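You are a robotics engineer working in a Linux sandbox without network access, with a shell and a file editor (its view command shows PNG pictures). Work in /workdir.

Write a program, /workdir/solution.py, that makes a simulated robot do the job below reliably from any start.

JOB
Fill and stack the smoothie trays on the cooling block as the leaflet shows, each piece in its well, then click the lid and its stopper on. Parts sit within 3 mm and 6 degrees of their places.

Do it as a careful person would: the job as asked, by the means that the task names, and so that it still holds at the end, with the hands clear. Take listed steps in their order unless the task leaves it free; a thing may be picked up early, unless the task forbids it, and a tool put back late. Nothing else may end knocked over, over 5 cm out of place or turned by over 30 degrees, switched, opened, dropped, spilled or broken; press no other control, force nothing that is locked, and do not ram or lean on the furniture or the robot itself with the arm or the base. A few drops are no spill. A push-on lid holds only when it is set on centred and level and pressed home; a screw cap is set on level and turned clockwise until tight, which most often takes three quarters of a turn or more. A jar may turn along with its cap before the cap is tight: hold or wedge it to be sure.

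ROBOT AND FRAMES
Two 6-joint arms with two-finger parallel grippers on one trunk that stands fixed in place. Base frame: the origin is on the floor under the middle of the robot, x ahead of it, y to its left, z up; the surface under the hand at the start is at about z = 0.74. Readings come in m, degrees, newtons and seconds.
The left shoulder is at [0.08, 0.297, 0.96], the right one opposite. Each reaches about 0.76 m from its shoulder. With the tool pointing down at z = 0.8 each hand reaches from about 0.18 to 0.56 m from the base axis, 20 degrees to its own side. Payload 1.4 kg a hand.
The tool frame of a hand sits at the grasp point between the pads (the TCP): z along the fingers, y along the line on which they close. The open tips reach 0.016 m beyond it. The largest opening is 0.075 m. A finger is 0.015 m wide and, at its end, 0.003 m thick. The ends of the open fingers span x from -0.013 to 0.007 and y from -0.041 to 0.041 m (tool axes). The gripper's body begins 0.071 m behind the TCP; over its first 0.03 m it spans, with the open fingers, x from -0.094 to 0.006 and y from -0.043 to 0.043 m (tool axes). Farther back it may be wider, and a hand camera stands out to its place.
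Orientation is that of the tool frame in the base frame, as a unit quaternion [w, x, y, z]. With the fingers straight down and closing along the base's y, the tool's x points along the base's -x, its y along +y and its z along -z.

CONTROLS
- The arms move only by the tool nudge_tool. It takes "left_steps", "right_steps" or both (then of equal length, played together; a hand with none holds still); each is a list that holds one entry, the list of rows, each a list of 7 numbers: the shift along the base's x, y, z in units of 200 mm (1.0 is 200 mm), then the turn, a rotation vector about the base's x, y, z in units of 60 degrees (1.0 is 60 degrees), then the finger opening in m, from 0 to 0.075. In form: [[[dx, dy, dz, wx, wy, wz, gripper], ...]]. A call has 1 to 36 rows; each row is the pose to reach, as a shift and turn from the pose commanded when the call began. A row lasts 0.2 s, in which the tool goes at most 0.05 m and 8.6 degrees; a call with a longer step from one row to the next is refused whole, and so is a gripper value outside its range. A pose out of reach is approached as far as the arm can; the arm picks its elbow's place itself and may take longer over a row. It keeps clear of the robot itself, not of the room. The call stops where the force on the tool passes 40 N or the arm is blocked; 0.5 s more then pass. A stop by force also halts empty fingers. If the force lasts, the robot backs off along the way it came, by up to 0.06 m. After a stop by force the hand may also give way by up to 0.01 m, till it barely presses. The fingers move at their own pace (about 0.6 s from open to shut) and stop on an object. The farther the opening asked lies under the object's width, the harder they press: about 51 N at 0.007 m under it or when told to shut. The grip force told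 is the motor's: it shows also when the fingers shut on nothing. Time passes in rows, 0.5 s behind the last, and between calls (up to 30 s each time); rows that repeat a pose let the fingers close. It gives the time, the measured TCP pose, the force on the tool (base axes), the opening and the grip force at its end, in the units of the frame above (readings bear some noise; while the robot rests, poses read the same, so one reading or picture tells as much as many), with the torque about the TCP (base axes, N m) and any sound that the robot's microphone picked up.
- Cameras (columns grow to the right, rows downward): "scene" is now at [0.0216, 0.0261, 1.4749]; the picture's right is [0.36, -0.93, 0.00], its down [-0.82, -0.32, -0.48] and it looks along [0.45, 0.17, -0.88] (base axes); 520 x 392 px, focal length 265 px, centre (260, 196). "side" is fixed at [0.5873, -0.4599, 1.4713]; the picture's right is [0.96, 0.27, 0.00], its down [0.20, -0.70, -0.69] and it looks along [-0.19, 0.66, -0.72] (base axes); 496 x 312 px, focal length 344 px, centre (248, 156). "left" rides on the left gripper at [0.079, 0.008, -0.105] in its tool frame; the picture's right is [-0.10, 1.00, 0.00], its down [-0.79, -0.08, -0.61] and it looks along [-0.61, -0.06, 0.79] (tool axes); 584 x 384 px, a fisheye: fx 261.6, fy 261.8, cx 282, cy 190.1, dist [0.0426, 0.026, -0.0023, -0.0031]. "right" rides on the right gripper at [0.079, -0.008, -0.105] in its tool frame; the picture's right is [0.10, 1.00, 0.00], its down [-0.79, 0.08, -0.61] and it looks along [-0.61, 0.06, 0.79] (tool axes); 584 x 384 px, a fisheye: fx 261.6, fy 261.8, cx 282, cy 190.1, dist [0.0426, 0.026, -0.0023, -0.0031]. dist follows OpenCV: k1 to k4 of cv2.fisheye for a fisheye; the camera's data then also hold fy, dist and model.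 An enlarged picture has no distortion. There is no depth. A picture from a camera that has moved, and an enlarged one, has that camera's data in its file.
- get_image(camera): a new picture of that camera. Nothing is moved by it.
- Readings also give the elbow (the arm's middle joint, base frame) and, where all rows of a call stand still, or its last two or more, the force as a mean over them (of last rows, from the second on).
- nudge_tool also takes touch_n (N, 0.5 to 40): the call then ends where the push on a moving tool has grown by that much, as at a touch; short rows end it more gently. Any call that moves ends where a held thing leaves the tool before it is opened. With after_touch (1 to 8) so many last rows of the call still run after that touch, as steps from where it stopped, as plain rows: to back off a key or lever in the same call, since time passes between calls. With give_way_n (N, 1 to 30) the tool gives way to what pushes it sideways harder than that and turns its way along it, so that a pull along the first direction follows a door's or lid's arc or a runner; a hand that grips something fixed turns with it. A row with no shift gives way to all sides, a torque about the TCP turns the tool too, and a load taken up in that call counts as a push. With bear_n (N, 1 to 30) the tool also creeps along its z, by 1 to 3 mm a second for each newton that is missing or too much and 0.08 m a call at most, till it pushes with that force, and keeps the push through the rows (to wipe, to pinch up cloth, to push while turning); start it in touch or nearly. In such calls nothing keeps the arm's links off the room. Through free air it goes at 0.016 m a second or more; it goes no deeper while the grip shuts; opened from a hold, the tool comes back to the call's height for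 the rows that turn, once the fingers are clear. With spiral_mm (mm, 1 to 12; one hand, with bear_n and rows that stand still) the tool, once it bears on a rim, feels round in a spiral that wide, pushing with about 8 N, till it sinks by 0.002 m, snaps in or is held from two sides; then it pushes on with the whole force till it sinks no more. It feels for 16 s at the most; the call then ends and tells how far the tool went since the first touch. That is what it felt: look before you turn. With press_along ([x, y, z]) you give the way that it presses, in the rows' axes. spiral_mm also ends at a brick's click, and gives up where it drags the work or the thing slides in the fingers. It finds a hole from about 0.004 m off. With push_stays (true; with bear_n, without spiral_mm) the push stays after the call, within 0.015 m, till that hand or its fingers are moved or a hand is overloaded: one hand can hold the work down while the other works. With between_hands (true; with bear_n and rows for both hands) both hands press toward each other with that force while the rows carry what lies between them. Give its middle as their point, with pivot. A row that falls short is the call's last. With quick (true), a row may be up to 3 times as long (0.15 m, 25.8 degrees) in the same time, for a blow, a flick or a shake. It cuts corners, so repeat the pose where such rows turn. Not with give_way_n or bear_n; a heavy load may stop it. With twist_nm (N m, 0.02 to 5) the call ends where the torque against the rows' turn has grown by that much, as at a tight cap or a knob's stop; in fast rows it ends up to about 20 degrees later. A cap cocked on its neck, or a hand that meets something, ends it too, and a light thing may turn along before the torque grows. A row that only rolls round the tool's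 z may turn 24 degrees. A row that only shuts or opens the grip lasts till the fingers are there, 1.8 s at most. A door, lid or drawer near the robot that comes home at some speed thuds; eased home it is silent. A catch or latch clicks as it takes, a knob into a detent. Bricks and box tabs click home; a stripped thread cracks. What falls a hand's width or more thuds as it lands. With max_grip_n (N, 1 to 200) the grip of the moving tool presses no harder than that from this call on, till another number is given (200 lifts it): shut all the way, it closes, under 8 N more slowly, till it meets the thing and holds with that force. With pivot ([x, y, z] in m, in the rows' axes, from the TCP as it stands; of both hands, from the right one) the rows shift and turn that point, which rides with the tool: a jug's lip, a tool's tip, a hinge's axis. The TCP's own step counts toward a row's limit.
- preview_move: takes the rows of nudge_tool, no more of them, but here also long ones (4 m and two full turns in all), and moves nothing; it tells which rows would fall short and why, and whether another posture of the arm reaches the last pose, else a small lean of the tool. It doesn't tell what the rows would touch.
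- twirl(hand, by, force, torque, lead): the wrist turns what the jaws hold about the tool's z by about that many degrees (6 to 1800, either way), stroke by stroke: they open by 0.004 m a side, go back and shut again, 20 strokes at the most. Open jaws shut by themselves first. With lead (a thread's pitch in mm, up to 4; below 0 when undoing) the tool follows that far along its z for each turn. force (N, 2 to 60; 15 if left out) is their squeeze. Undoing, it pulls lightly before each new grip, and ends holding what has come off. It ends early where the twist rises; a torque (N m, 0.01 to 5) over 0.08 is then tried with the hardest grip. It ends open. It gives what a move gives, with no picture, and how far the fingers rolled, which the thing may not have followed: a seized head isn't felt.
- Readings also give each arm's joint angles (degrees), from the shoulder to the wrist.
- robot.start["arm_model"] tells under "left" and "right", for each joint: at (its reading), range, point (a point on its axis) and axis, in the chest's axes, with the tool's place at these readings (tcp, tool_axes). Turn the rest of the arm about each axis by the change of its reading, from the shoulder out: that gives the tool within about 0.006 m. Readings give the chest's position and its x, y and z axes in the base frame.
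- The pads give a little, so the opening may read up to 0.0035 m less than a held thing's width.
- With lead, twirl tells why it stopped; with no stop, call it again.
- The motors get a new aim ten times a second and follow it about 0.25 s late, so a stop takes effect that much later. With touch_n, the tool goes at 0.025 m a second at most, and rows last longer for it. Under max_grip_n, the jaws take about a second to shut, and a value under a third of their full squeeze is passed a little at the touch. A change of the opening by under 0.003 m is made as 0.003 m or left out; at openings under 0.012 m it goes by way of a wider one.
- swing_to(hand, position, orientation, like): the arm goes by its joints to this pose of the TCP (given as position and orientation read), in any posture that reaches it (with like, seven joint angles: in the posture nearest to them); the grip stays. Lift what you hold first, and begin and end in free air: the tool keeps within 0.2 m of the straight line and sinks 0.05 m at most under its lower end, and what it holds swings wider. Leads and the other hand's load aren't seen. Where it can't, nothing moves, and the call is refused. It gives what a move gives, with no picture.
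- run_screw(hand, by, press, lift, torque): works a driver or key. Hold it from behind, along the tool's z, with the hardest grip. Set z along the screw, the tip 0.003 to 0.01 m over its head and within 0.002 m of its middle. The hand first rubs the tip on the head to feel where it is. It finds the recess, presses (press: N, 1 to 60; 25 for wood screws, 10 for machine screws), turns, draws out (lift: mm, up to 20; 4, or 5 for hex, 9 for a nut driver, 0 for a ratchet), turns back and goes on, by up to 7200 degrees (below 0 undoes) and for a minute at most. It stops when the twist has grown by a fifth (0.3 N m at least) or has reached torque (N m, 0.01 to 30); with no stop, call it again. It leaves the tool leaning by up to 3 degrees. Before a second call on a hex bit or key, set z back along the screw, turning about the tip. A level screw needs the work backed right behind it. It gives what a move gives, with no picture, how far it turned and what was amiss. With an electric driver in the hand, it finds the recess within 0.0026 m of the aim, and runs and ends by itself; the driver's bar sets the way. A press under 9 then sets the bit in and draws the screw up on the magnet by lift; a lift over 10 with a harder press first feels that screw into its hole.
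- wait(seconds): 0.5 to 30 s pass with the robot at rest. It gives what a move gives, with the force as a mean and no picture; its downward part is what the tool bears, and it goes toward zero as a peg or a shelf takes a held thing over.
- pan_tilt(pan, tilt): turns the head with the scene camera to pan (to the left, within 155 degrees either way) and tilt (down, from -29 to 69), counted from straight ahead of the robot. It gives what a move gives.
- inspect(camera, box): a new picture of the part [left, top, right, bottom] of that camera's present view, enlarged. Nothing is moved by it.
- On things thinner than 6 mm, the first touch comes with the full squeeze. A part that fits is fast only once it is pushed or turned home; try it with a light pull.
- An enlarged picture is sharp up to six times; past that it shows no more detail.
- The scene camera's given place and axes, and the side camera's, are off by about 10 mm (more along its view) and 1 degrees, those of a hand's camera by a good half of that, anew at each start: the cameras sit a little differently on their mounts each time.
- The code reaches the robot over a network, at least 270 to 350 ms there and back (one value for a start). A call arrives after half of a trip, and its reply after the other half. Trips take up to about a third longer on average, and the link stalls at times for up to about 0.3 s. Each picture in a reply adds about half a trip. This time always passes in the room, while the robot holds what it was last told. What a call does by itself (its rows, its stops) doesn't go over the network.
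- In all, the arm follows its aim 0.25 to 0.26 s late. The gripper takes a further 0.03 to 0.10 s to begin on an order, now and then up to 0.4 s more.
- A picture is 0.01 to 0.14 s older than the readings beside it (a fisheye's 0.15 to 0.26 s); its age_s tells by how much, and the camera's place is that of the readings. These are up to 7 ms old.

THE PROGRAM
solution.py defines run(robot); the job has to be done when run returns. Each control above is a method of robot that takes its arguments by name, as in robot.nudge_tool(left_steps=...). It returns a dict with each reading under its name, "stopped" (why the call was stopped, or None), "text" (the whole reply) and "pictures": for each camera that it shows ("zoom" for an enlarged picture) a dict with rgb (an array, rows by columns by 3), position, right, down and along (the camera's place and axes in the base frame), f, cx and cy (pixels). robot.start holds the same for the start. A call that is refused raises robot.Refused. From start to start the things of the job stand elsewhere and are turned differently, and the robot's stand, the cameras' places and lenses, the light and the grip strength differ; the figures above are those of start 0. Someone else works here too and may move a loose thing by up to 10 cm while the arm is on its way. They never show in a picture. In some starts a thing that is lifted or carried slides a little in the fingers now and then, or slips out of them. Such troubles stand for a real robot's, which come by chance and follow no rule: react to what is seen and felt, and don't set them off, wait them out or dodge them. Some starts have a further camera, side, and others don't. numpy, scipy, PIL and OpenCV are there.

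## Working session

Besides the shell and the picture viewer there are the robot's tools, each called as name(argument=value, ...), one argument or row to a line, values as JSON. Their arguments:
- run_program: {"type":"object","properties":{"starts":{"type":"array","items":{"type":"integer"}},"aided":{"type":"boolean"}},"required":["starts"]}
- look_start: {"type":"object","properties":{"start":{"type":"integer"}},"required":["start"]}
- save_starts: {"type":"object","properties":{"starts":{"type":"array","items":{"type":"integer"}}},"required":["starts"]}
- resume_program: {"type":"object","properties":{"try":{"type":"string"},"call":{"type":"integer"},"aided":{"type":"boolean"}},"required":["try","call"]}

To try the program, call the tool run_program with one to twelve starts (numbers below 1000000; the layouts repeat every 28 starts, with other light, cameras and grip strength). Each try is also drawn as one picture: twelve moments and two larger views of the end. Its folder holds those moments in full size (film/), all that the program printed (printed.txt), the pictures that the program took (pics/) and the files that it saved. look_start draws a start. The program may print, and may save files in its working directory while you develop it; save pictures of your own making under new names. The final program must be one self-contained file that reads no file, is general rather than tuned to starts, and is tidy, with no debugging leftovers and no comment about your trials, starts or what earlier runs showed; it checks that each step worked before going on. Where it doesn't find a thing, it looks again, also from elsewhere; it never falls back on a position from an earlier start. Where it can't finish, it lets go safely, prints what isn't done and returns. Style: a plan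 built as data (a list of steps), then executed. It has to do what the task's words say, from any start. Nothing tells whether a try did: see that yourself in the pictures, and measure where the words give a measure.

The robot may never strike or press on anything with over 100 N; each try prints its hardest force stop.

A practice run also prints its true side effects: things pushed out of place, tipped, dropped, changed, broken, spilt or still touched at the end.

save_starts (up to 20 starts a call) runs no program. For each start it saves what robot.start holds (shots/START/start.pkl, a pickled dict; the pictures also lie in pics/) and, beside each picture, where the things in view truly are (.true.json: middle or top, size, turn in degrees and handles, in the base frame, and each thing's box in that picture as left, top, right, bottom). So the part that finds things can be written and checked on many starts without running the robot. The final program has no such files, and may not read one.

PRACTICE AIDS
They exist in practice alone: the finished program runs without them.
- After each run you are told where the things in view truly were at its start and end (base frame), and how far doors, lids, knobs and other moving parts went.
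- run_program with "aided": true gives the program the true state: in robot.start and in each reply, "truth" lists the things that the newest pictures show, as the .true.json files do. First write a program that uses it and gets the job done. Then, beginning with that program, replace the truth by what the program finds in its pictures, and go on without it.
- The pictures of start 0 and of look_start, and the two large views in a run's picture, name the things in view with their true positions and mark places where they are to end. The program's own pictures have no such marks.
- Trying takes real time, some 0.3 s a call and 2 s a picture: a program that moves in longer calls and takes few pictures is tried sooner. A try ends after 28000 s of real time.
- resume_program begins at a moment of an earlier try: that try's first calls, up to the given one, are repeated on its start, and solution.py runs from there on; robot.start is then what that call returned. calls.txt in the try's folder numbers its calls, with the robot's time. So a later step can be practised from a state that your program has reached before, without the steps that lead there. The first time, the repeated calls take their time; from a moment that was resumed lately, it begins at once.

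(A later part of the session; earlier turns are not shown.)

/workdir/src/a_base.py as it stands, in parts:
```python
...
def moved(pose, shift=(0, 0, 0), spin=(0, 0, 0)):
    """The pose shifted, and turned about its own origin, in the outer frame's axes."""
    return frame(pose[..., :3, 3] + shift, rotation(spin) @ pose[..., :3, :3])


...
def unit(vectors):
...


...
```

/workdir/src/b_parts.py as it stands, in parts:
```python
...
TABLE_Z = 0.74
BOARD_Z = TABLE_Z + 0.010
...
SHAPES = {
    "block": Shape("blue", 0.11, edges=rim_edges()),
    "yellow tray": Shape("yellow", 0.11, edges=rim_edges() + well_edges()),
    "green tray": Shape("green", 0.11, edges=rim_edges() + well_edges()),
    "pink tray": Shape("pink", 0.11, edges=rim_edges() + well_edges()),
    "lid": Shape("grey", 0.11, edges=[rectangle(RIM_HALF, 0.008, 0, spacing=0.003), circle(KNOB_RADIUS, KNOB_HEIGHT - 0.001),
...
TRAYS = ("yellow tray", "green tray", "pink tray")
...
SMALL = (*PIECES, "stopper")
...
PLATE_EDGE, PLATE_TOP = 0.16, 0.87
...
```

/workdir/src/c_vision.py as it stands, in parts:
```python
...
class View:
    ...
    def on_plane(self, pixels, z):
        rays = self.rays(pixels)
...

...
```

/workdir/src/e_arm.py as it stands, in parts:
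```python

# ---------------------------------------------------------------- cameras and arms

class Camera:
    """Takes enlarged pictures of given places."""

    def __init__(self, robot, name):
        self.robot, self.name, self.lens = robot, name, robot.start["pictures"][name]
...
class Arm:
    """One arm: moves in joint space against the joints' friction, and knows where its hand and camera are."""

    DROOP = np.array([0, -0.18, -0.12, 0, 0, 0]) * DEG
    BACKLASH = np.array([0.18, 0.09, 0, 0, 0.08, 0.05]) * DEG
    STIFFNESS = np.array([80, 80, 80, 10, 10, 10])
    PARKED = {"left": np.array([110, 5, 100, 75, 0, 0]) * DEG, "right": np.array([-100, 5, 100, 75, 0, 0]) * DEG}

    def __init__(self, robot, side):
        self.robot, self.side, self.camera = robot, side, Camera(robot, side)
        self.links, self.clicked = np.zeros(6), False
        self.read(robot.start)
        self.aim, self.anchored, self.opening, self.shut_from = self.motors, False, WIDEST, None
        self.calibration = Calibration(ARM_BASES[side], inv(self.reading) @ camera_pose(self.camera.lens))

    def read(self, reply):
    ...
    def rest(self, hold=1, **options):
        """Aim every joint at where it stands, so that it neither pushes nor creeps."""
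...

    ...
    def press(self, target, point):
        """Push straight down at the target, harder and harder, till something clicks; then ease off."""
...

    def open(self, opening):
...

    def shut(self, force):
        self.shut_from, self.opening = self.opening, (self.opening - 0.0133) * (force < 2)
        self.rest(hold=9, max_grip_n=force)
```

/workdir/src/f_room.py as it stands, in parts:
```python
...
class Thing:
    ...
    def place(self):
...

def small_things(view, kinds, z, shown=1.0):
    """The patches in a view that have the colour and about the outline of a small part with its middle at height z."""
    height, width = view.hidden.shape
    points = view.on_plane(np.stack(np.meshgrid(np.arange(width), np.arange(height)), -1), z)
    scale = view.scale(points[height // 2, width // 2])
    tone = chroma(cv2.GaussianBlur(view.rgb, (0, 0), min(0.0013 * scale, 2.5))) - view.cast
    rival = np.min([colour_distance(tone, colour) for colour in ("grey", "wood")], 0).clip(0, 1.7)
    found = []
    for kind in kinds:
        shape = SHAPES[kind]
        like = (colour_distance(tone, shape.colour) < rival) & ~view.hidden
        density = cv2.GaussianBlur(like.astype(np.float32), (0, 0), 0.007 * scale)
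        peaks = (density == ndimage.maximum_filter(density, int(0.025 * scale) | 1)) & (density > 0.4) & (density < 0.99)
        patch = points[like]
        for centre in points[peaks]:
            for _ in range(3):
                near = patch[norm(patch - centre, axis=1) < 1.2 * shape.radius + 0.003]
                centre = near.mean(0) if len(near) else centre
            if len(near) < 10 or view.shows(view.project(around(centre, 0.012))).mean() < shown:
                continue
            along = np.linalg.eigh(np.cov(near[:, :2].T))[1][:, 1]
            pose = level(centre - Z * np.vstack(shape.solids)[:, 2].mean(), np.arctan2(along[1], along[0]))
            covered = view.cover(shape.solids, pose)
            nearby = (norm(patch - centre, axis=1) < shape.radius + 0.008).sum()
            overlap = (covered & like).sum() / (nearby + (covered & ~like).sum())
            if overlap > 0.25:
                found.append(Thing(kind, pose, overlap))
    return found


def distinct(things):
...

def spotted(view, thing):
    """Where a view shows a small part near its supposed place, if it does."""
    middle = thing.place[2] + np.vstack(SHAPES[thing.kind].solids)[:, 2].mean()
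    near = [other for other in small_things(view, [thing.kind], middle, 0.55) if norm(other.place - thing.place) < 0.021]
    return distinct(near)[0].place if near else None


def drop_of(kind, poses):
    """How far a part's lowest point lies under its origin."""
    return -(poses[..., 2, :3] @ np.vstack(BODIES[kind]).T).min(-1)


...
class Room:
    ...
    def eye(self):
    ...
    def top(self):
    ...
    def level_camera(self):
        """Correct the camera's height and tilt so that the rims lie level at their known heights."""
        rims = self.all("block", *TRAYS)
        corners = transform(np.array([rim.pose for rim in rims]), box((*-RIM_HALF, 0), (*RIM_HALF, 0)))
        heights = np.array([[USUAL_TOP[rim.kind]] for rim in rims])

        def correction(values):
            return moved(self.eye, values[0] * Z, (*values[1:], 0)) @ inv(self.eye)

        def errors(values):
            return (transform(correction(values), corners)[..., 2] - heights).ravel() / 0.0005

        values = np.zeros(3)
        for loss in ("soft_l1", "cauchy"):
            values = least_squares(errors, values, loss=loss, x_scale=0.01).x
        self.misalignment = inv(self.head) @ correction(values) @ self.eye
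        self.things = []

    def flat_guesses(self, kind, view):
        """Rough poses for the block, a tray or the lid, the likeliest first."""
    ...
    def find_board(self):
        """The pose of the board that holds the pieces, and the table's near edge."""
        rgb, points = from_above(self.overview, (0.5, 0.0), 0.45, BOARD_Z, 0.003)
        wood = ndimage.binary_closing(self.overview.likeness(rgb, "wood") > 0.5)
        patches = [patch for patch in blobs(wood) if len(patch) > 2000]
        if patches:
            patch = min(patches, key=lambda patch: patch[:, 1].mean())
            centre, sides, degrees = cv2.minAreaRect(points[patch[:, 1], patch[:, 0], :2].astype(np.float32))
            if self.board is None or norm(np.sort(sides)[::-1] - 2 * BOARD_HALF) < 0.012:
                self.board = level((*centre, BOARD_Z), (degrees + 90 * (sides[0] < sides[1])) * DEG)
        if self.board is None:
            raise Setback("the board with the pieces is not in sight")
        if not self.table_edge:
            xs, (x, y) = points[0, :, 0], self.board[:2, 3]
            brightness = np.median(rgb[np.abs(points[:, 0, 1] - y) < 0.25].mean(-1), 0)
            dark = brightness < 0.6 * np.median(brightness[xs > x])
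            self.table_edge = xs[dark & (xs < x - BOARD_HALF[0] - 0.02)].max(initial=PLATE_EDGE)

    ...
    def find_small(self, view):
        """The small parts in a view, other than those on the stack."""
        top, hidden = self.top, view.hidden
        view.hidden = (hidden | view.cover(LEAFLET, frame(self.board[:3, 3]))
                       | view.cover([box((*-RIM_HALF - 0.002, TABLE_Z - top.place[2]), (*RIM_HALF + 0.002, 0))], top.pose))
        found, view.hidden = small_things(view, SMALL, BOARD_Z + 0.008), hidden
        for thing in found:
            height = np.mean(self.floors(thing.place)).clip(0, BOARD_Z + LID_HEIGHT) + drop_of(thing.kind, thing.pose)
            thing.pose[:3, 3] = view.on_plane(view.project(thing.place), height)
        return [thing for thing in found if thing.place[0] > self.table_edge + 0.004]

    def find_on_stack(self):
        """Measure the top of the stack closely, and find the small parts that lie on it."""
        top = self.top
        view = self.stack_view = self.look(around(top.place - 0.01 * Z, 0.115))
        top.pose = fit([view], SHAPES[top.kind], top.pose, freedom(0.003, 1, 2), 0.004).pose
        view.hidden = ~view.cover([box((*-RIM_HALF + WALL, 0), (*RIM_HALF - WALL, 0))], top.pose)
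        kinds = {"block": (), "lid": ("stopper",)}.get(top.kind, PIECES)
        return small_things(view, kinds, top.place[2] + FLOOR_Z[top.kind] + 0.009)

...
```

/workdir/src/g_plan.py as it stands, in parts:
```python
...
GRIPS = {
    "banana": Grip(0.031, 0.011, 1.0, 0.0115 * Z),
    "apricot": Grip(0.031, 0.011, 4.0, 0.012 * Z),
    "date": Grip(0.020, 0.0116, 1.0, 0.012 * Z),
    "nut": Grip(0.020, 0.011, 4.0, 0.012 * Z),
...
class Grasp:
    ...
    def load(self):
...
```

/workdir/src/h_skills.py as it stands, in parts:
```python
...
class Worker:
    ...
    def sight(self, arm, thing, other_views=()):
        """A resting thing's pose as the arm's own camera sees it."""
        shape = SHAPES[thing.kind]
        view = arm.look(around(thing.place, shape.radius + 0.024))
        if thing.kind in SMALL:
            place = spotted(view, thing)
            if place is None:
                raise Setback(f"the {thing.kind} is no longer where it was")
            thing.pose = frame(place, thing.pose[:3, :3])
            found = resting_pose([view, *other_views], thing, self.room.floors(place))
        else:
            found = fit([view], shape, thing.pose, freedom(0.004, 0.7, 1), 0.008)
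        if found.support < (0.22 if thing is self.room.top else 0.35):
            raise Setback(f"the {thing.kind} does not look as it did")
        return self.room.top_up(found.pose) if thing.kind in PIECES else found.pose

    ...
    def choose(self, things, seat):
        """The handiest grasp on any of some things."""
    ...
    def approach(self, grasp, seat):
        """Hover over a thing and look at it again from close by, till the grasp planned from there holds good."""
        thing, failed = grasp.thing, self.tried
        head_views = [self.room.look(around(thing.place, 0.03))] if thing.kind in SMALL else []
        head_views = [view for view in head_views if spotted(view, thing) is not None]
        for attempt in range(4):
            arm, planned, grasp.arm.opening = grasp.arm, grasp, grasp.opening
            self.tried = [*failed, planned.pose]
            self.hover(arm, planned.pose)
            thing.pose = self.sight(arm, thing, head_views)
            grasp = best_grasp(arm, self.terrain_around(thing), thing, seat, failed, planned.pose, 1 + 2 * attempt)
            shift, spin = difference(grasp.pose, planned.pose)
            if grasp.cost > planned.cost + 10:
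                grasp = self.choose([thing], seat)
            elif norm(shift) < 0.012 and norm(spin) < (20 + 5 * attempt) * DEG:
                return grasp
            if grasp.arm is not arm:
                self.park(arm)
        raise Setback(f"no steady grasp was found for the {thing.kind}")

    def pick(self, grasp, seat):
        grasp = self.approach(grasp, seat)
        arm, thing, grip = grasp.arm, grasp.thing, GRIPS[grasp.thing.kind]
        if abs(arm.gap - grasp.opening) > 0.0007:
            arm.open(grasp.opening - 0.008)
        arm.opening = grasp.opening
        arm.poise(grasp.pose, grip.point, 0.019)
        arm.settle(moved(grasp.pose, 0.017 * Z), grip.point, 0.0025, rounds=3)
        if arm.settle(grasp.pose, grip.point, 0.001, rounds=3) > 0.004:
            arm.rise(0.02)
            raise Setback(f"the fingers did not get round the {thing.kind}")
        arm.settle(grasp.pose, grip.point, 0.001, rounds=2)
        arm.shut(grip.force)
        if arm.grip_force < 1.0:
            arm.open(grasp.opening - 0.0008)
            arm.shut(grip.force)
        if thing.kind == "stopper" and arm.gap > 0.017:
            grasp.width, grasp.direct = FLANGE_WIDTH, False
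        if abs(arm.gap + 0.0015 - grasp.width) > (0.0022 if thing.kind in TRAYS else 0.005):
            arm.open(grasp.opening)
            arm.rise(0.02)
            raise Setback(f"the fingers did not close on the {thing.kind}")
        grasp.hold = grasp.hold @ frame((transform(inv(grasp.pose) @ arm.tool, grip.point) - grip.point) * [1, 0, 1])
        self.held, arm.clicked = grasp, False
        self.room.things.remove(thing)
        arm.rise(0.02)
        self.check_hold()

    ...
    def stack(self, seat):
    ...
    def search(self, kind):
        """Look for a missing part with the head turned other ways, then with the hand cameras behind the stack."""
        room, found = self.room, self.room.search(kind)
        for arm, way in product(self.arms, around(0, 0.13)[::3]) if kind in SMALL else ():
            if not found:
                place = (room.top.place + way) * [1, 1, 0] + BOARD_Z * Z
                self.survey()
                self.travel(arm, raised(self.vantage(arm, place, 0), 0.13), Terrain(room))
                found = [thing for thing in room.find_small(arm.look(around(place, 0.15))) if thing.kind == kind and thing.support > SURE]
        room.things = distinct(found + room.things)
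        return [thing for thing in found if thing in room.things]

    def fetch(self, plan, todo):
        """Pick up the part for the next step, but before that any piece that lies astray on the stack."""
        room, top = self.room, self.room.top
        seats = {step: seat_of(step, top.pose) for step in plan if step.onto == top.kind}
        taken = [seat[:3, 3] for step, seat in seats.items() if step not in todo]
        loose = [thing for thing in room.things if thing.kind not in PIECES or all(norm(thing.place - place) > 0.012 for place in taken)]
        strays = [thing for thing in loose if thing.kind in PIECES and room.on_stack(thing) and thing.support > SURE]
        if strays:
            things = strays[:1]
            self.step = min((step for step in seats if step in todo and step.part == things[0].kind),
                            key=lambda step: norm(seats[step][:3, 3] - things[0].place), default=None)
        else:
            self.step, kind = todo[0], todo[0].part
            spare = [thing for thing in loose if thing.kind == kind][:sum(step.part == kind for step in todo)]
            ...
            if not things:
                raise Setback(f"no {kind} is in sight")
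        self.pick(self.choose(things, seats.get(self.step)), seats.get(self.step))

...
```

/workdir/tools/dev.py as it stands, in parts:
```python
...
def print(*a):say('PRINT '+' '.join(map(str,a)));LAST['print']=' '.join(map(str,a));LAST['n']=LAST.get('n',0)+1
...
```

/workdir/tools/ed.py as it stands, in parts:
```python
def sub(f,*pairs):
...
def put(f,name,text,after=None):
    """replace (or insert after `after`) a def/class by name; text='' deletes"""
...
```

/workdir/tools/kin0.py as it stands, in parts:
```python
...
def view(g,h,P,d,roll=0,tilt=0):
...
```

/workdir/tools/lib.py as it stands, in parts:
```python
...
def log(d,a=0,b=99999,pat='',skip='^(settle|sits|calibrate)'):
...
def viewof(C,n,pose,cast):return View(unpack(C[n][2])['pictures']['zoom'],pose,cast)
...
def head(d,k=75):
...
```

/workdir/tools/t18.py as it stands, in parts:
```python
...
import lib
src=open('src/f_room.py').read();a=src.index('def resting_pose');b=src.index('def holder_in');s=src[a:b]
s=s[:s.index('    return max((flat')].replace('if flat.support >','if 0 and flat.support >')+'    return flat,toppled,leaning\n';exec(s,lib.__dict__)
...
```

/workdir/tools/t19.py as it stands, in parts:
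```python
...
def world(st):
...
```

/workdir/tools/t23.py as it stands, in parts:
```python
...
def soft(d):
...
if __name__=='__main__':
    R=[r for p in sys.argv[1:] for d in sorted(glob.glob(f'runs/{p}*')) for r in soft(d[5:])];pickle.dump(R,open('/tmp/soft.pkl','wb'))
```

run_program(
  starts=[6,9,158,162,165],
  aided=true,
)

```text
start 6: the program ran to its end; ended at 994 s after 423 calls; force stops 0; side effects: none; picture: runs/043_start6/film.png
truly, at the start (base frame, m): cooling block middle [0.339, 0.123, 0.755], turned -170.0 degrees; yellow freezer tray middle [0.453, 0.503, 0.768], turned -90.0 degrees; banana round middle [0.332, -0.187, 0.76], turned 10.0 degrees; banana round middle [0.421, -0.257, 0.76], turned -120.0 degrees; banana round middle [0.332, -0.072, 0.76], turned 11.0 degrees; large date middle [0.278, -0.05, 0.758], turned 160.0 degrees; large date middle [0.38, -0.103, 0.758], turned -79.0 degrees; green freezer tray middle [0.417, 0.315, 0.768], turned 0.0 degrees; banana round middle [0.332, -0.018, 0.76], turned 11.0 degrees; dried apricot middle [0.277, -0.131, 0.758], turned -10.0 degrees; banana round middle [0.276, -0.24, 0.76], turned -16.0 degrees; brazil nut middle [0.332, -0.26, 0.758], turned 116.0 degrees; brazil nut middle [0.386, -0.188, 0.758], turned 1.0 degrees; pink freezer tray middle [0.293, 0.504, 0.768], turned -90.0 degrees; dried apricot middle [0.222, -0.105, 0.751], turned 56.0 degrees; banana round middle [0.276, -0.184, 0.76], turned -11.0 degrees
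truly, at the end (base frame, m): cooling block middle [0.339, 0.123, 0.755], turned -170.0 degrees; yellow freezer tray middle [0.453, 0.503, 0.768], turned -90.0 degrees; banana round middle [0.333, -0.189, 0.76], turned 12.0 degrees; banana round middle [0.423, -0.257, 0.76], turned -119.0 degrees; banana round middle [0.331, -0.071, 0.76], turned 11.0 degrees; large date middle [0.28, -0.049, 0.758], turned 160.0 degrees; large date middle [0.38, -0.104, 0.758], turned -79.0 degrees; green freezer tray middle [0.417, 0.315, 0.768], turned 0.0 degrees; banana round middle [0.33, -0.016, 0.76], turned 6.0 degrees; dried apricot middle [0.277, -0.131, 0.758], turned -10.0 degrees; banana round middle [0.275, -0.24, 0.76], turned -17.0 degrees; brazil nut middle [0.332, -0.26, 0.758], turned 116.0 degrees; brazil nut middle [0.386, -0.188, 0.758], turned 1.0 degrees; pink freezer tray middle [0.293, 0.504, 0.768], turned -90.0 degrees; dried apricot middle [0.221, -0.105, 0.751], turned 56.0 degrees; banana round middle [0.278, -0.186, 0.76], turned -10.0 degrees
cpu 20 prints None

start 9: the program ran to its end; ended at 1119 s after 452 calls; force stops 0; side effects: none; picture: runs/043_start9/film.png
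truly, at the start (base frame, m): cooling block middle [0.553, 0.241, 0.755], turned -97.0 degrees; yellow freezer tray middle [0.575, 0.62, 0.768], turned -90.0 degrees; banana round middle [0.432, -0.087, 0.76], turned 10.0 degrees; banana round middle [0.429, -0.029, 0.76], turned 13.0 degrees; banana round middle [0.384, 0.131, 0.75], turned -9.0 degrees; large date middle [0.484, -0.03, 0.758], turned -8.0 degrees; large date middle [0.485, 0.027, 0.758], turned 0.0 degrees; green freezer tray middle [0.54, 0.432, 0.768], turned 0.0 degrees; banana round middle [0.432, 0.082, 0.76], turned 11.0 degrees; dried apricot middle [0.409, 0.02, 0.758], turned 174.0 degrees; banana round middle [0.336, -0.143, 0.76], turned -4.0 degrees; brazil nut middle [0.516, -0.141, 0.758], turned -146.0 degrees; brazil nut middle [0.486, -0.088, 0.758], turned 1.0 degrees; pink freezer tray middle [0.415, 0.62, 0.768], turned -90.0 degrees; dried apricot middle [0.345, 0.03, 0.758], turned -142.0 degrees; banana round middle [0.376, -0.084, 0.76], turned -11.0 degrees
truly, at the end (base frame, m): cooling block middle [0.553, 0.241, 0.755], turned -97.0 degrees; yellow freezer tray middle [0.575, 0.62, 0.768], turned -90.0 degrees; banana round middle [0.377, -0.134, 0.76], turned 10.0 degrees; banana round middle [0.426, -0.032, 0.76], turned 14.0 degrees; banana round middle [0.386, 0.132, 0.75], turned -11.0 degrees; large date middle [0.481, -0.034, 0.758], turned -9.0 degrees; large date middle [0.484, 0.025, 0.758], turned -1.0 degrees; green freezer tray middle [0.54, 0.432, 0.768], turned 0.0 degrees; banana round middle [0.431, 0.079, 0.76], turned 10.0 degrees; dried apricot middle [0.409, 0.02, 0.758], turned 174.0 degrees; banana round middle [0.327, -0.147, 0.756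], turned -5.0 degrees; brazil nut middle [0.516, -0.141, 0.758], turned -146.0 degrees; brazil nut middle [0.486, -0.088, 0.758], turned 1.0 degrees; pink freezer tray middle [0.415, 0.62, 0.768], turned -90.0 degrees; dried apricot middle [0.345, 0.03, 0.758], turned -142.0 degrees; banana round middle [0.374, -0.086, 0.76], turned -11.0 degrees
cpu 32 prints 1 the right arm did not get there: stopped in row 11 (right hand): the h

start 158: the program ran to its end; ended at 1039 s after 444 calls; force stops 0; side effects: none; picture: runs/043_start158/film.png
truly, at the start (base frame, m): cooling block middle [0.396, 0.142, 0.755], turned -162.0 degrees; yellow freezer tray middle [0.619, 0.515, 0.766], turned 77.0 degrees; banana round middle [0.447, -0.215, 0.76], turned 49.0 degrees; banana round middle [0.379, -0.129, 0.76], turned 13.0 degrees; banana round middle [0.382, -0.072, 0.76], turned 11.0 degrees; large date middle [0.44, -0.14, 0.758], turned 67.0 degrees; large date middle [0.435, -0.073, 0.758], turned 0.0 degrees; green freezer tray middle [0.49, 0.332, 0.768], turned 0.0 degrees; banana round middle [0.382, -0.018, 0.76], turned 11.0 degrees; dried apricot middle [0.327, -0.131, 0.758], turned -10.0 degrees; banana round middle [0.326, -0.24, 0.76], turned -16.0 degrees; brazil nut middle [0.606, -0.271, 0.758], turned 15.0 degrees; brazil nut middle [0.508, -0.24, 0.758], turned -102.0 degrees; pink freezer tray middle [0.365, 0.52, 0.768], turned -90.0 degrees; dried apricot middle [0.275, -0.06, 0.753], turned 73.0 degrees; banana round middle [0.275, -0.177, 0.755], turned -6.0 degrees
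truly, at the end (base frame, m): cooling block middle [0.396, 0.142, 0.755], turned -162.0 degrees; yellow freezer tray middle [0.631, 0.517, 0.765], turned 81.0 degrees; banana round middle [0.449, -0.218, 0.76], turned 48.0 degrees; banana round middle [0.382, -0.128, 0.76], turned 13.0 degrees; banana round middle [0.382, -0.069, 0.76], turned 10.0 degrees; large date middle [0.443, -0.14, 0.758], turned 67.0 degrees; large date middle [0.438, -0.071, 0.758], turned -2.0 degrees; green freezer tray middle [0.49, 0.332, 0.768], turned 0.0 degrees; banana round middle [0.381, -0.017, 0.76], turned 11.0 degrees; dried apricot middle [0.327, -0.131, 0.758], turned -10.0 degrees; banana round middle [0.326, -0.239, 0.76], turned -16.0 degrees; brazil nut middle [0.606, -0.271, 0.758], turned 15.0 degrees; brazil nut middle [0.508, -0.24, 0.758], turned -102.0 degrees; pink freezer tray middle [0.365, 0.52, 0.768], turned -90.0 degrees; dried apricot middle [0.275, -0.06, 0.753], turned 73.0 degrees; banana round middle [0.276, -0.177, 0.756], turned -9.0 degrees
cpu 33 prints None

start 162: the program ran to its end; ended at 1014 s after 429 calls; force stops 0; side effects: none; picture: runs/043_start162/film.png
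truly, at the start (base frame, m): cooling block middle [0.382, 0.123, 0.755], turned -167.0 degrees; yellow freezer tray middle [0.472, 0.518, 0.768], turned -90.0 degrees; banana round middle [0.332, -0.187, 0.76], turned 10.0 degrees; banana round middle [0.329, -0.129, 0.76], turned 13.0 degrees; banana round middle [0.332, -0.072, 0.76], turned 11.0 degrees; large date middle [0.384, -0.13, 0.758], turned -8.0 degrees; large date middle [0.385, -0.073, 0.758], turned 0.0 degrees; green freezer tray middle [0.406, 0.332, 0.768], turned -168.0 degrees; banana round middle [0.332, -0.018, 0.76], turned 11.0 degrees; dried apricot middle [0.277, -0.131, 0.758], turned -10.0 degrees; banana round middle [0.276, -0.24, 0.76], turned -16.0 degrees; brazil nut middle [0.45, -0.236, 0.758], turned 128.0 degrees; brazil nut middle [0.359, -0.252, 0.758], turned 73.0 degrees; pink freezer tray middle [0.312, 0.519, 0.768], turned -90.0 degrees; dried apricot middle [0.222, -0.115, 0.751], turned 44.0 degrees; banana round middle [0.276, -0.184, 0.76], turned -11.0 degrees
truly, at the end (base frame, m): cooling block middle [0.382, 0.123, 0.755], turned -167.0 degrees; yellow freezer tray middle [0.472, 0.518, 0.768], turned -90.0 degrees; banana round middle [0.333, -0.187, 0.76], turned 9.0 degrees; banana round middle [0.329, -0.13, 0.76], turned 14.0 degrees; banana round middle [0.333, -0.071, 0.76], turned 10.0 degrees; large date middle [0.387, -0.13, 0.758], turned -9.0 degrees; large date middle [0.387, -0.072, 0.758], turned -1.0 degrees; green freezer tray middle [0.406, 0.332, 0.768], turned -168.0 degrees; banana round middle [0.334, -0.015, 0.76], turned 11.0 degrees; dried apricot middle [0.277, -0.131, 0.758], turned -10.0 degrees; banana round middle [0.274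, -0.24, 0.76], turned -17.0 degrees; brazil nut middle [0.45, -0.236, 0.758], turned 128.0 degrees; brazil nut middle [0.359, -0.252, 0.758], turned 73.0 degrees; pink freezer tray middle [0.312, 0.519, 0.768], turned -90.0 degrees; dried apricot middle [0.222, -0.115, 0.751], turned 44.0 degrees; banana round middle [0.276, -0.186, 0.76], turned -13.0 degrees
cpu 19 prints None

start 165: the program ran to its end; ended at 1097 s after 438 calls; force stops 0; side effects: none; picture: runs/043_start165/film.png
truly, at the start (base frame, m): cooling block middle [0.463, 0.236, 0.755], turned -87.0 degrees; yellow freezer tray middle [0.514, 0.62, 0.768], turned -92.0 degrees; banana round middle [0.382, -0.087, 0.76], turned 10.0 degrees; banana round middle [0.379, -0.029, 0.76], turned 13.0 degrees; banana round middle [0.382, 0.028, 0.76], turned 11.0 degrees; large date middle [0.434, -0.03, 0.758], turned -8.0 degrees; large date middle [0.435, 0.027, 0.758], turned 0.0 degrees; green freezer tray middle [0.407, 0.416, 0.768], turned 175.0 degrees; banana round middle [0.382, 0.082, 0.76], turned 11.0 degrees; dried apricot middle [0.327, -0.031, 0.758], turned -10.0 degrees; banana round middle [0.336, -0.152, 0.76], turned 83.0 degrees; brazil nut middle [0.435, -0.14, 0.758], turned -1.0 degrees; brazil nut middle [0.436, -0.088, 0.758], turned 1.0 degrees; pink freezer tray middle [0.354, 0.625, 0.768], turned -92.0 degrees; dried apricot middle [0.324, 0.026, 0.758], turned -18.0 degrees; banana round middle [0.275, -0.089, 0.755], turned 173.0 degrees
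truly, at the end (base frame, m): cooling block middle [0.463, 0.236, 0.755], turned -87.0 degrees; yellow freezer tray middle [0.514, 0.62, 0.768], turned -92.0 degrees; banana round middle [0.382, -0.084, 0.76], turned 6.0 degrees; banana round middle [0.379, -0.03, 0.76], turned 10.0 degrees; banana round middle [0.382, 0.03, 0.76], turned 10.0 degrees; large date middle [0.436, -0.031, 0.758], turned -10.0 degrees; large date middle [0.435, 0.025, 0.758], turned -1.0 degrees; green freezer tray middle [0.407, 0.416, 0.768], turned 175.0 degrees; banana round middle [0.379, 0.084, 0.76], turned 12.0 degrees; dried apricot middle [0.327, -0.031, 0.758], turned -10.0 degrees; banana round middle [0.337, -0.154, 0.76], turned 84.0 degrees; brazil nut middle [0.435, -0.14, 0.758], turned -1.0 degrees; brazil nut middle [0.46, -0.105, 0.758], turned 0.0 degrees; pink freezer tray middle [0.354, 0.625, 0.768], turned -92.0 degrees; dried apricot middle [0.324, 0.026, 0.758], turned -18.0 degrees; banana round middle [0.276, -0.093, 0.756], turned 169.0 degrees
cpu 29 prints 4 the fingers did not get round the date
```

```bash
cd /workdir && tools/r tools/t23.py 043; tools/r <<'E'
from t19 import *
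R=pickle.load(open('/tmp/soft.pkl','rb'))
for d in dict.fromkeys(r[0] for r in R):
    print(d[9:].ljust(3),*[f"{r[2][0].upper() if r[3]==.04 else r[2][0]}{r[5][0,1]:.1f}" for r in R if r[0]==d]);log(d,pat='PRINT')
for r in R:
    S=r[5]
    if (np.ptp(S[:,0])>.45 or S[:,1].max()>6.5 or S[:,1].min()<.5):print(r[0],r[1],r[2],f'tilt {r[6]:.0f} from {r[4]:.1f}',*[f'{g:.1f}/{f}' for g,f in S[:14]])
E
```

```text
158 b2.4 b1.7 b2.6 b1.6 b2.3 b1.7 d2.9 d4.6 d1.8 d3.3 b2.0 b1.6 b2.1 b1.3 b2.3 b2.2 D1.8 D1.2 D2.7 D1.9
162 b1.9 b1.5 b2.8 b2.1 b3.4 b0.7 b3.4 d2.2 d3.5 d1.7 D1.7 b2.4 b2.0 b2.3 b2.5 b1.6 b2.9 d1.8 D2.2 d2.1 D0.5 D2.2
165 b2.0 b2.4 b2.9 b2.4 b3.0 b2.7 d1.7 d3.3 d2.2 b1.6 b2.7 b1.8 b2.9 b2.2 b3.4 D1.4 D3.1 D2.3
165 PRINT the fingers did not get round the date
247 PRINT the right arm did not get there: stopped in row 9 (right hand): the held thing left the tool; the commanded pose is now the measured one
310 PRINT the right arm did not get there: stopped in row 8 (right hand): the held thing left the tool; the commanded pose is now the measured one
432 PRINT the fingers did not get round the date
6   b3.1 b1.7 b2.9 b2.5 b3.5 b2.9 d2.9 d8.0 d1.4 d3.1 b2.1 b3.1 b2.5 b1.7 b3.3 b1.7 d3.7 d1.9 D2.3 D1.9
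9   b2.7 b1.9 b2.9 b2.3 b2.5 b3.3 D2.9 d4.4 d8.1 d3.9 b2.6 b2.0 b2.9 b2.7 b3.1 b2.3 D2.9 D1.8 d4.1 D1.1
93 PRINT the right arm did not get there: stopped in row 11 (right hand): the held thing left the tool; the commanded pose is now the measured one
043_start165 246 banana tilt 26 from 42.3 29.7/1.6 27.7/9.2 27.7/9.4 27.7/9.2 27.7/9.0 27.7/8.9
043_start6 178 date tilt 0 from 32.1 18.4/8.0 18.4/7.7 18.4/8.1 18.4/7.8 18.4/7.9
043_start9 90 banana tilt 0 from 41.9 29.4/2.9 29.4/2.7 28.2/10.3 28.2/10.7 28.2/10.3 28.2/10.3 28.2/10.2
043_start9 204 date tilt 0 from 31.7 18.2/8.1 18.2/8.4 18.2/7.7 18.2/7.2 18.2/7.9
```

```bash
cd /workdir && tools/r <<'E'
from ed import *
put('e_arm.py','shut','''    def shut(self, force):
        """Shut the fingers with some force; on soft food only by a set stroke, from ever nearer till they press."""
        self.shut_from = self.opening
        for _ in range(7):
            start, self.opening = self.opening, self.opening - self.SOFT_STROKE if force == SOFT else 0.0
            self.rest(hold=9, max_grip_n=force)
            if self.grip_force > SOFT or force != SOFT:
                break
            self.opening = start - 0.0007
            self.rest(hold=3)
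''')
sub('e_arm.py','''    STIFFNESS = np.array([80, 80, 80, 10, 10, 10])
''','''    STIFFNESS = np.array([80, 80, 80, 10, 10, 10])
    SOFT_STROKE = 0.0130
''','''# ---------------------------------------------------------------- cameras and arms

''','''# ---------------------------------------------------------------- cameras and arms

SOFT = 1.0


''')
sub('g_plan.py','0.011, 1.0, 0.0115','0.011, SOFT, 0.0115','0.0116, 1.0, 0.012','0.0116, SOFT, 0.012')
sub('h_skills.py','''        if arm.grip_force < 1.0:
            arm.open(grasp.opening - 0.0008)
            arm.shut(grip.force)
''','',
'''        if abs(arm.gap + 0.0015 - grasp.width) > (0.0022 if thing.kind in TRAYS else 0.005):''',
'''        if abs(arm.gap + 0.0015 - grasp.width) > (0.0022 if thing.kind in TRAYS else 0.005) or arm.grip_force <= SOFT:''',
'place = spotted(view, thing)','place = self.room.spotted(view, thing)','if spotted(view, thing) is not None','if self.room.spotted(view, thing) is not None',
'''        self.pick(self.choose(things, seats.get(self.step)), seats.get(self.step))''',
'''        self.pick(self.choose_roughly(things, seats.get(self.step)), seats.get(self.step))''')
put('h_skills.py','choose_roughly','''    def choose_roughly(self, things, seat):
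        """A first grasp on things seen from afar, which may lie higher than they seem to."""
        for _ in range(3):
            with suppress(Setback):
                return self.choose(things, seat)
            for thing in things:
                thing.pose = moved(thing.pose, 0.006 * unit(self.room.eye[:3, 3] - thing.place))
        return self.choose(things, seat)
''',after='choose')
import re
s=open('src/f_room.py').read()
a=s.index('def spotted');b=s.index('def drop_of');s=s[:a]+s[b:];open('src/f_room.py','w').write(s)
sub('f_room.py','''def small_things(view, kinds, z, shown=1.0):
    """The patches in a view that have the colour and about the outline of a small part with its middle at height z."""
    height, width = view.hidden.shape
    points = view.on_plane(np.stack(np.meshgrid(np.arange(width), np.arange(height)), -1), z)
''','''def small_things(view, kinds, z, table_edge, shown=1.0):
    """The patches in a view that have the colour and about the outline of a small part with its middle at height z."""
    height, width = view.hidden.shape
    pixels = np.stack(np.meshgrid(np.arange(width), np.arange(height)), -1)
    points, usable = view.on_plane(pixels, z), ~view.hidden & (view.on_plane(pixels, TABLE_Z)[..., 0] > table_edge)
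''','< rival) & ~view.hidden','< rival) & usable',
'small_things(view, SMALL, BOARD_Z + 0.008), hidden','small_things(view, SMALL, BOARD_Z + 0.008, self.table_edge), hidden',
'''        return [thing for thing in found if thing.place[0] > self.table_edge + 0.004]''','''        return found''',
'FLOOR_Z[top.kind] + 0.009)','FLOOR_Z[top.kind] + 0.009, self.table_edge)',
'''        self.things = []

    def flat''','''        self.things, self.table_edge = [], 0.0

    def flat''','.max(initial=PLATE_EDGE)','.max(initial=PLATE_EDGE) + 0.004')
put('f_room.py','spotted','''    def spotted(self, view, thing):
        """Where a view shows a small part near its supposed place, if it does."""
        middle = thing.place[2] + np.vstack(SHAPES[thing.kind].solids)[:, 2].mean()
        found = small_things(view, [thing.kind], middle, self.table_edge, 0.55)
        near = [other for other in found if norm(other.place - thing.place) < 0.021]
        return distinct(near)[0].place if near else None
''',after='find_small')
E
tools/r tools/lint.py; cat tools/t21.py | head -30; tools/r <<'E'
from t19 import *
# replay the start-up surveys of recorded runs
for d in sorted(glob.glob('runs/039*')+glob.glob('runs/032*')+glob.glob('runs/028*')):
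    d=d[5:];C,N=head(d,75);n,st=[(m,k['state']) for m,k in N if 'state' in k][0];room,arms=world(st);old=room.table_edge
    I=[i for i in range(n+1) if C[i][0]=='inspect' and C[i][1]['camera']=='scene'];o=max(i for i in I if C[i][1]['box'][2]-C[i][1]['box'][0]>330)
    room.overview=viewof(C,o,room.eye,st['cast']);room.table_edge=0;room.find_board()
    F=distinct([t for i in I if i>o+5 for t in room.find_small(viewof(C,i,room.eye,st['cast'])) if t.support>.35])
    print(d[:3],d[9:],f'{old:.3f} {room.table_edge:.3f}',*[k[:3]+str(sorted([round(t.support*100) for t in F if t.kind==k])[::-1][max(m-2,0):m+2]).replace(' ','')+str(sum(t.kind==k for t in F)-m or '') for k,m in zip(SMALL,(6,3,4,2,1))])
E
```

```text
undefined top self
unused {'SIDE'}
from t19 import *
# rough lid guesses on logged overviews, without the remembered pose
for d in sorted(glob.glob('runs/03[02]_*'))+sorted(glob.glob('runs/028_*')):
    d=d[5:];C,N=notes(d);S=[(n,k['state']) for n,k in N if 'state' in k]
    sc=[n for n,c in enumerate(C) if c[0]=='inspect' and c[1]['camera']=='scene'];ov=[n for n in sc if abs(np.subtract(C[n][1]['box'],C[sc[0]][1]['box'])).max()<15 and n>S[0][0]]
    out=d[3:]
    if not ov:continue
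    for n in (ov[0],ov[len(ov)//2],ov[-1]):
        st=[s for m,s in S if m<=n][-1];room,arms=world(st);known=room.all('lid');room.stacked=[k for k in room.stacked if k!='lid']
        want=known[0].place if known else room.top.place
        if not room.all(room.stacked[-1]):room.things.append(Thing(room.stacked[-1],known[0].pose))
        room.things=[t for t in room.things if t.kind!='lid']
        v=room.without_leaflet(viewof(C,n,room.eye,st['cast']));G=room.flat_guesses('lid',v)
        sh=v.shows(v.project(samples(v,SHAPES['lid'],level(want))[0])).mean()
        out+=f" | z{want[2]:.2f} shown {sh:.2f} "+' '.join(f'{norm(g[:3,3]-want)*1e3:.0f}' for g in G[:3])
    print(out)Traceback (most recent call last):
  File "<stdin>", line 5, in <module>
ValueError: max() iterable argument is empty
```

```bash
cd /workdir && cat > tools/t25.py <<'E'
from t19 import *
# replay the start-up surveys of recorded runs
for d in sorted(sum((glob.glob(f'runs/{p}*') for p in sys.argv[1:]),[])):
    d=d[5:];C,N=head(d,75);n,st=[(m,k['state']) for m,k in N if 'state' in k][0];room,arms=world(st);old=room.table_edge
    I=[i for i in range(n+1) if C[i][0]=='inspect' and C[i][1]['camera']=='scene'];W=lambda i:C[i][1]['box'][2]-C[i][1]['box'][0];o=max(i for i in I if W(i)>W(I[0])-20)
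    room.overview=viewof(C,o,room.eye,st['cast']);room.table_edge=0;room.find_board()
    F=distinct([t for i in I if i>o+5 for t in room.find_small(viewof(C,i,room.eye,st['cast'])) if t.support>.35])
    print(d[:3],d[9:],f'{old:.3f} {room.table_edge:.3f}',*[k[:3]+str(sorted([round(t.support*100) for t in F if t.kind==k])[::-1][max(m-1,0):m+1]).replace(' ','')+str(sum(t.kind==k for t in F)-m or '') for k,m in zip(SMALL,(6,3,4,2,1))])
E
tools/r tools/t25.py 028 032 039
```

```text
028 10 0.191 0.201 ban[72] apr[86] dat[66] nut[90] sto[85]
028 26 0.185 0.189 ban[70] apr[83] dat[72] nut[78] sto[83]
028 5 0.275 0.291 ban[64] apr[83] dat[71] nut[95] sto[92]
028 7 0.287 0.297 ban[69] apr[85] dat[69] nut[73] sto[92]
032 11 0.338 0.345 ban[63] apr[83] dat[73] nut[79] sto[85]
032 14 0.281 0.297 ban[69] apr[85] dat[76] nut[82] sto[88]
032 15 0.257 0.264 ban[63] apr[78] dat[72] nut[91] sto[88]
032 16 0.221 0.210 ban[67] apr[88] dat[69] nut[95] sto[94]
032 17 0.167 0.168 ban[68] apr[85] dat[69] nut[91] sto[87]
032 19 0.278 0.282 ban[62] apr[80] dat[77] nut[58] sto[92]
032 20 0.194 0.183 ban[72] apr[81] dat[72] nut[97] sto[95]
032 22 0.194 0.195 ban[71] apr[81] dat[70] nut[86] sto[76]
032 27 0.278 0.285 ban[71] apr[84] dat[74] nut[94] sto[86]
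032 4 0.311 0.303 ban[67] apr[86] dat[74] nut[93] sto[87]
032 6 0.191 0.201 ban[88] apr[81] dat[68] nut[74] sto[83]
032 9 0.269 0.279 ban[64] apr[88] dat[69] nut[94] sto[84]
039 148 0.182 0.177 ban[71] apr[73] dat[72] nut[95] sto[85,48]11
039 149 0.311 0.306 ban[61] apr[87] dat[72] nut[93,47]1 sto[85,48]13
039 151 0.326 0.336 ban[67] apr[88] dat[75] nut[80] sto[87,49]12
039 153 0.290 0.294 ban[74] apr[86] dat[70] nut[87] sto[88,49]13
039 155 0.218 0.237 ban[74] apr[79] dat[66] nut[86] sto[90,49]11
039 158 0.239 0.246 ban[74] apr[82] dat[66] nut[81] sto[87,49]10
039 161 0.251 0.240 ban[70] apr[76] dat[61] nut[96] sto[90,51]11
039 162 0.200 0.198 ban[68] apr[82] dat[71] nut[93] sto[79,48]8
039 163 0.251 0.249 ban[72] apr[84] dat[67] nut[93] sto[82,50]10
039 164 0.236 0.246 ban[76] apr[80] dat[66] nut[77] sto[93,49]10
039 165 0.239 0.246 ban[69] apr[86] dat[72] nut[96] sto[96,49]11
039 167 0.281 0.285 ban[75] apr[82] dat[69] nut[87] sto[85,49]12
```

```bash
cd /workdir; wc -l src/*.py; tools/r tools/lint.py; ls runs | tail -5; cat tools/rec.py tools/dev.py
```

```text
  110 src/a_base.py
  138 src/b_parts.py
  311 src/c_vision.py
  106 src/d_chain.py
  224 src/e_arm.py
  333 src/f_room.py
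  225 src/g_plan.py
  436 src/h_skills.py
   52 src/y_steps.py
 1935 total
undefined top self
unused {'SIDE'}
043_start158
043_start162
043_start165
043_start6
043_start9

import pickle,time,traceback
def _pack(r):
    r=dict(r);r['pictures']={k:{**p,'rgb':cv2.imencode('.png',p['rgb'])[1]} for k,p in r.get('pictures',{}).items()};return r
class Rec:
    def __init__(s,robot):s.r=robot;s.start=robot.start;s.Refused=robot.Refused;s.f=open('calls.pkl','wb');s.n=0;pickle.dump(('start',{},_pack(robot.start)),s.f);Rec.me=s
    def note(s,tag,**k):pickle.dump(('note',tag,k),s.f);s.f.flush()
    def __getattr__(s,n):
        def f(**k):
            r=getattr(s.r,n)(**k);s.n+=1;pickle.dump((n,k,_pack(r)),s.f);s.f.flush();return r
        return f

# ---- development tracing (never part of the final file)
import sys as _sys
_MD=np.r_[[1e3]*3,[1/DEG]*3]
def _f(v,k=1):return '['+' '.join(f'{x:.{k}f}' for x in np.ravel(v))+']'
def _d(a,b):return _f(np.concatenate(difference(a,b))*_MD)
def _p(p):return f'{_f(p[:3,3]*1e3)} yaw {yaw_of(p)/DEG:.0f} tilt {np.arccos(np.clip(p[2,2],-1,1))/DEG:.1f}'
def say(msg,**k):Rec.me.note('log',msg=msg,cpu=time.process_time(),**k)
def _wrap(cls,name,after=None,before=None):
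    f=getattr(cls,name)
    def g(s,*a,**k):
        b=before(s,*a,**k) if before else None
        r=f(s,*a,**k)
        if after:after(s,r,b,*a,**k)
        return r
    setattr(cls,name,g)
_fit=fit;LAST={}
def fit(views,shape,start,*a,**k):
    r=_fit(views,shape,start,*a,**k);who=_sys._getframe(1).f_code.co_name;LAST[who]=(r,start)
    if who in('sight','check_hold','watch_hold','nest','calibrate','sight_hole'):say(f'{who} {shape.colour} sup {r.support:.2f} d {_d(r.pose,start)}',who=who,view=(views[0].pose,views[0].cast),start=start,pose=r.pose,colour=shape.colour,sup=r.support)
    return r
_rp=resting_pose
def resting_pose(views,thing,floors,*a,**k):
    r=_rp(views,thing,floors,*a,**k);say(f'resting {thing.kind} sup {r.support:.2f} {_p(r.pose)} floors {_f(floors,3)}',who='resting',views=[(v.pose,v.cast,v.n) for v in views],start=thing.pose.copy(),pose=r.pose,kind=thing.kind,floors=floors,sup=r.support);return r
_wrap(Camera,'enlarge',lambda s,r,b,*a:setattr(r,'n',Rec.me.n))
def state(w):
    r=w.room;g=w.held
    return dict(arms=[(a.calibration.values,a.calibration.covariance,a.calibration.mount,a.camera.cast,a.aim,a.links,a.opening) for a in w.arms],room={k:v for k,v in r.__dict__.items() if k in('stacked','board','table_edge','misalignment','head','relays')},cast=r.camera.cast,things=[(t.kind,t.pose,t.support) for t in r.things],clicked=w.clicked,step=w.step and tuple(w.step),held=g and (g.arm.side,g.thing.kind,g.thing.pose,g.pose,g.hold,g.width,g.direct))
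def _survey(w,r,b):say('survey '+'/'.join(k[0] for k in w.room.stacked)+' '+' '.join(f'{k[:3]}{len(w.room.all(k))}' for k in BODIES if w.room.all(k)),state=state(w),who='survey',stack_view=w.room.stack_view.n)
_wrap(Worker,'survey',_survey)
_wrap(Worker,'attempt',before=lambda w,plan,todo:say(f'=== {describe(todo[0])}',state=state(w),step=tuple(todo[0])))
def _g(g):return f'{g.arm.side} {g.thing.kind} at {_p(g.thing.pose)} cost {g.cost:.1f} w {g.width} lean {tilt_of(g.pose)/DEG:.0f} direct {g.direct}'
_wrap(Worker,'choose',lambda w,g,b,*a:say('choose '+_g(g)))
_wrap(Worker,'approach',lambda w,g,b,*a:say('approach '+_g(g)))
_wrap(Worker,'carry',lambda w,r,b,*a:say(f'carried to {_p(r)} lean {tilt_of(r@w.held.hold)/DEG:.0f}',state=state(w),goal=r))
_wrap(Worker,'lower',lambda w,r,b,goal,h,*a,**k:say(f'lowered h {h*1e3:.1f} miss {r*1e3:.1f} off {_d(w.held.arm.tool@inv(w.held.hold),goal)}',state=state(w),goal=goal))
_wrap(Arm,'settle',lambda s,r,b,t,p,tol,*a,**k:say(f'settle {Rec.me.n-b} calls miss {r*1e3:.1f}/{tol*1e3:.1f} off {_d(s.tool@frame(p),t@frame(p))}',who='settle',calls=Rec.me.n-b,miss=r,tol=tol),lambda *a,**k:Rec.me.n)
_wrap(Arm,'shut',lambda s,r,b,*a:say(f'shut gap {s.gap*1e3:.1f} force {s.grip_force}'))
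_n=nested
def nested(t,b):r=_n(t,b);say(f'nested {r} {t.kind} d {_d(t.pose,b.pose@frame(RISE[t.kind]*Z))}');return r
_wrap(Arm,'press',lambda s,r,b,*a:say(f'press {s.clicked} calls {Rec.me.n-b}'),lambda *a:Rec.me.n)
def _sits(s,r,b,kind,seat,*a):
    f=LAST.pop('fits',None)
    if f:say(f'sits {kind} {r} sup {f[0].support:.2f} d {_d(f[0].pose,seat)}',who='sits',kind=kind,seat=seat,pose=f[0].pose,sup=f[0].support,ok=r,quiet=1)
_wrap(Room,'sits',_sits)
_print=print
def print(*a):say('PRINT '+' '.join(map(str,a)));LAST['print']=' '.join(map(str,a));LAST['n']=LAST.get('n',0)+1
def restore(robot,d,call):
    """Rebuild a Worker from the last state note at or before a call of an earlier try."""
    f=open(f'/workdir/runs/{d}/calls.pkl','rb');n=-1;first=None
    while n<=call:
        try:c=pickle.load(f)
        except EOFError:break
        first=first or c[2]
        if c[0]!='note':n+=1
        elif 'state' in c[2]:note=c[2]
    st=note['state'];robot.start=dict(robot.start,pictures={k:{**p,'rgb':cv2.imdecode(p['rgb'],1)} for k,p in first['pictures'].items()})
    w=Worker(robot);w.ready=True;w.step=st.get('step') and Step(*st['step']);w.clicked=st['clicked'];w.room.__dict__.update(st['room']);w.room.camera.cast=st['cast'];w.room.things=[Thing(*t) for t in st['things']]
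    for a,v in zip(w.arms,st['arms']):a.calibration.values,a.calibration.covariance,a.calibration.mount,a.camera.cast,a.aim,a.links,a.opening=v;a.anchored=True
    if st['held']:side,kind,tp,*rest=st['held'];w.held=Grasp(0,w.arms[side=='right'],Thing(kind,tp),*rest)
    return w,note
_run=run
def run(robot):
    robot=Rec(robot)
    try:(globals().get('experiment') or _run)(robot)
    except Exception:print(traceback.format_exc()[-900:])
    _print('cpu',round(time.process_time()),'prints',LAST.get('n'),LAST.get('print','')[:70])
_wrap(Arm,'push',lambda s,r,b,j,p,F:say(f'push {_f(F)} moved {_d(s.tool@frame(p),b@frame(p))}'),lambda s,*a:s.tool)
```

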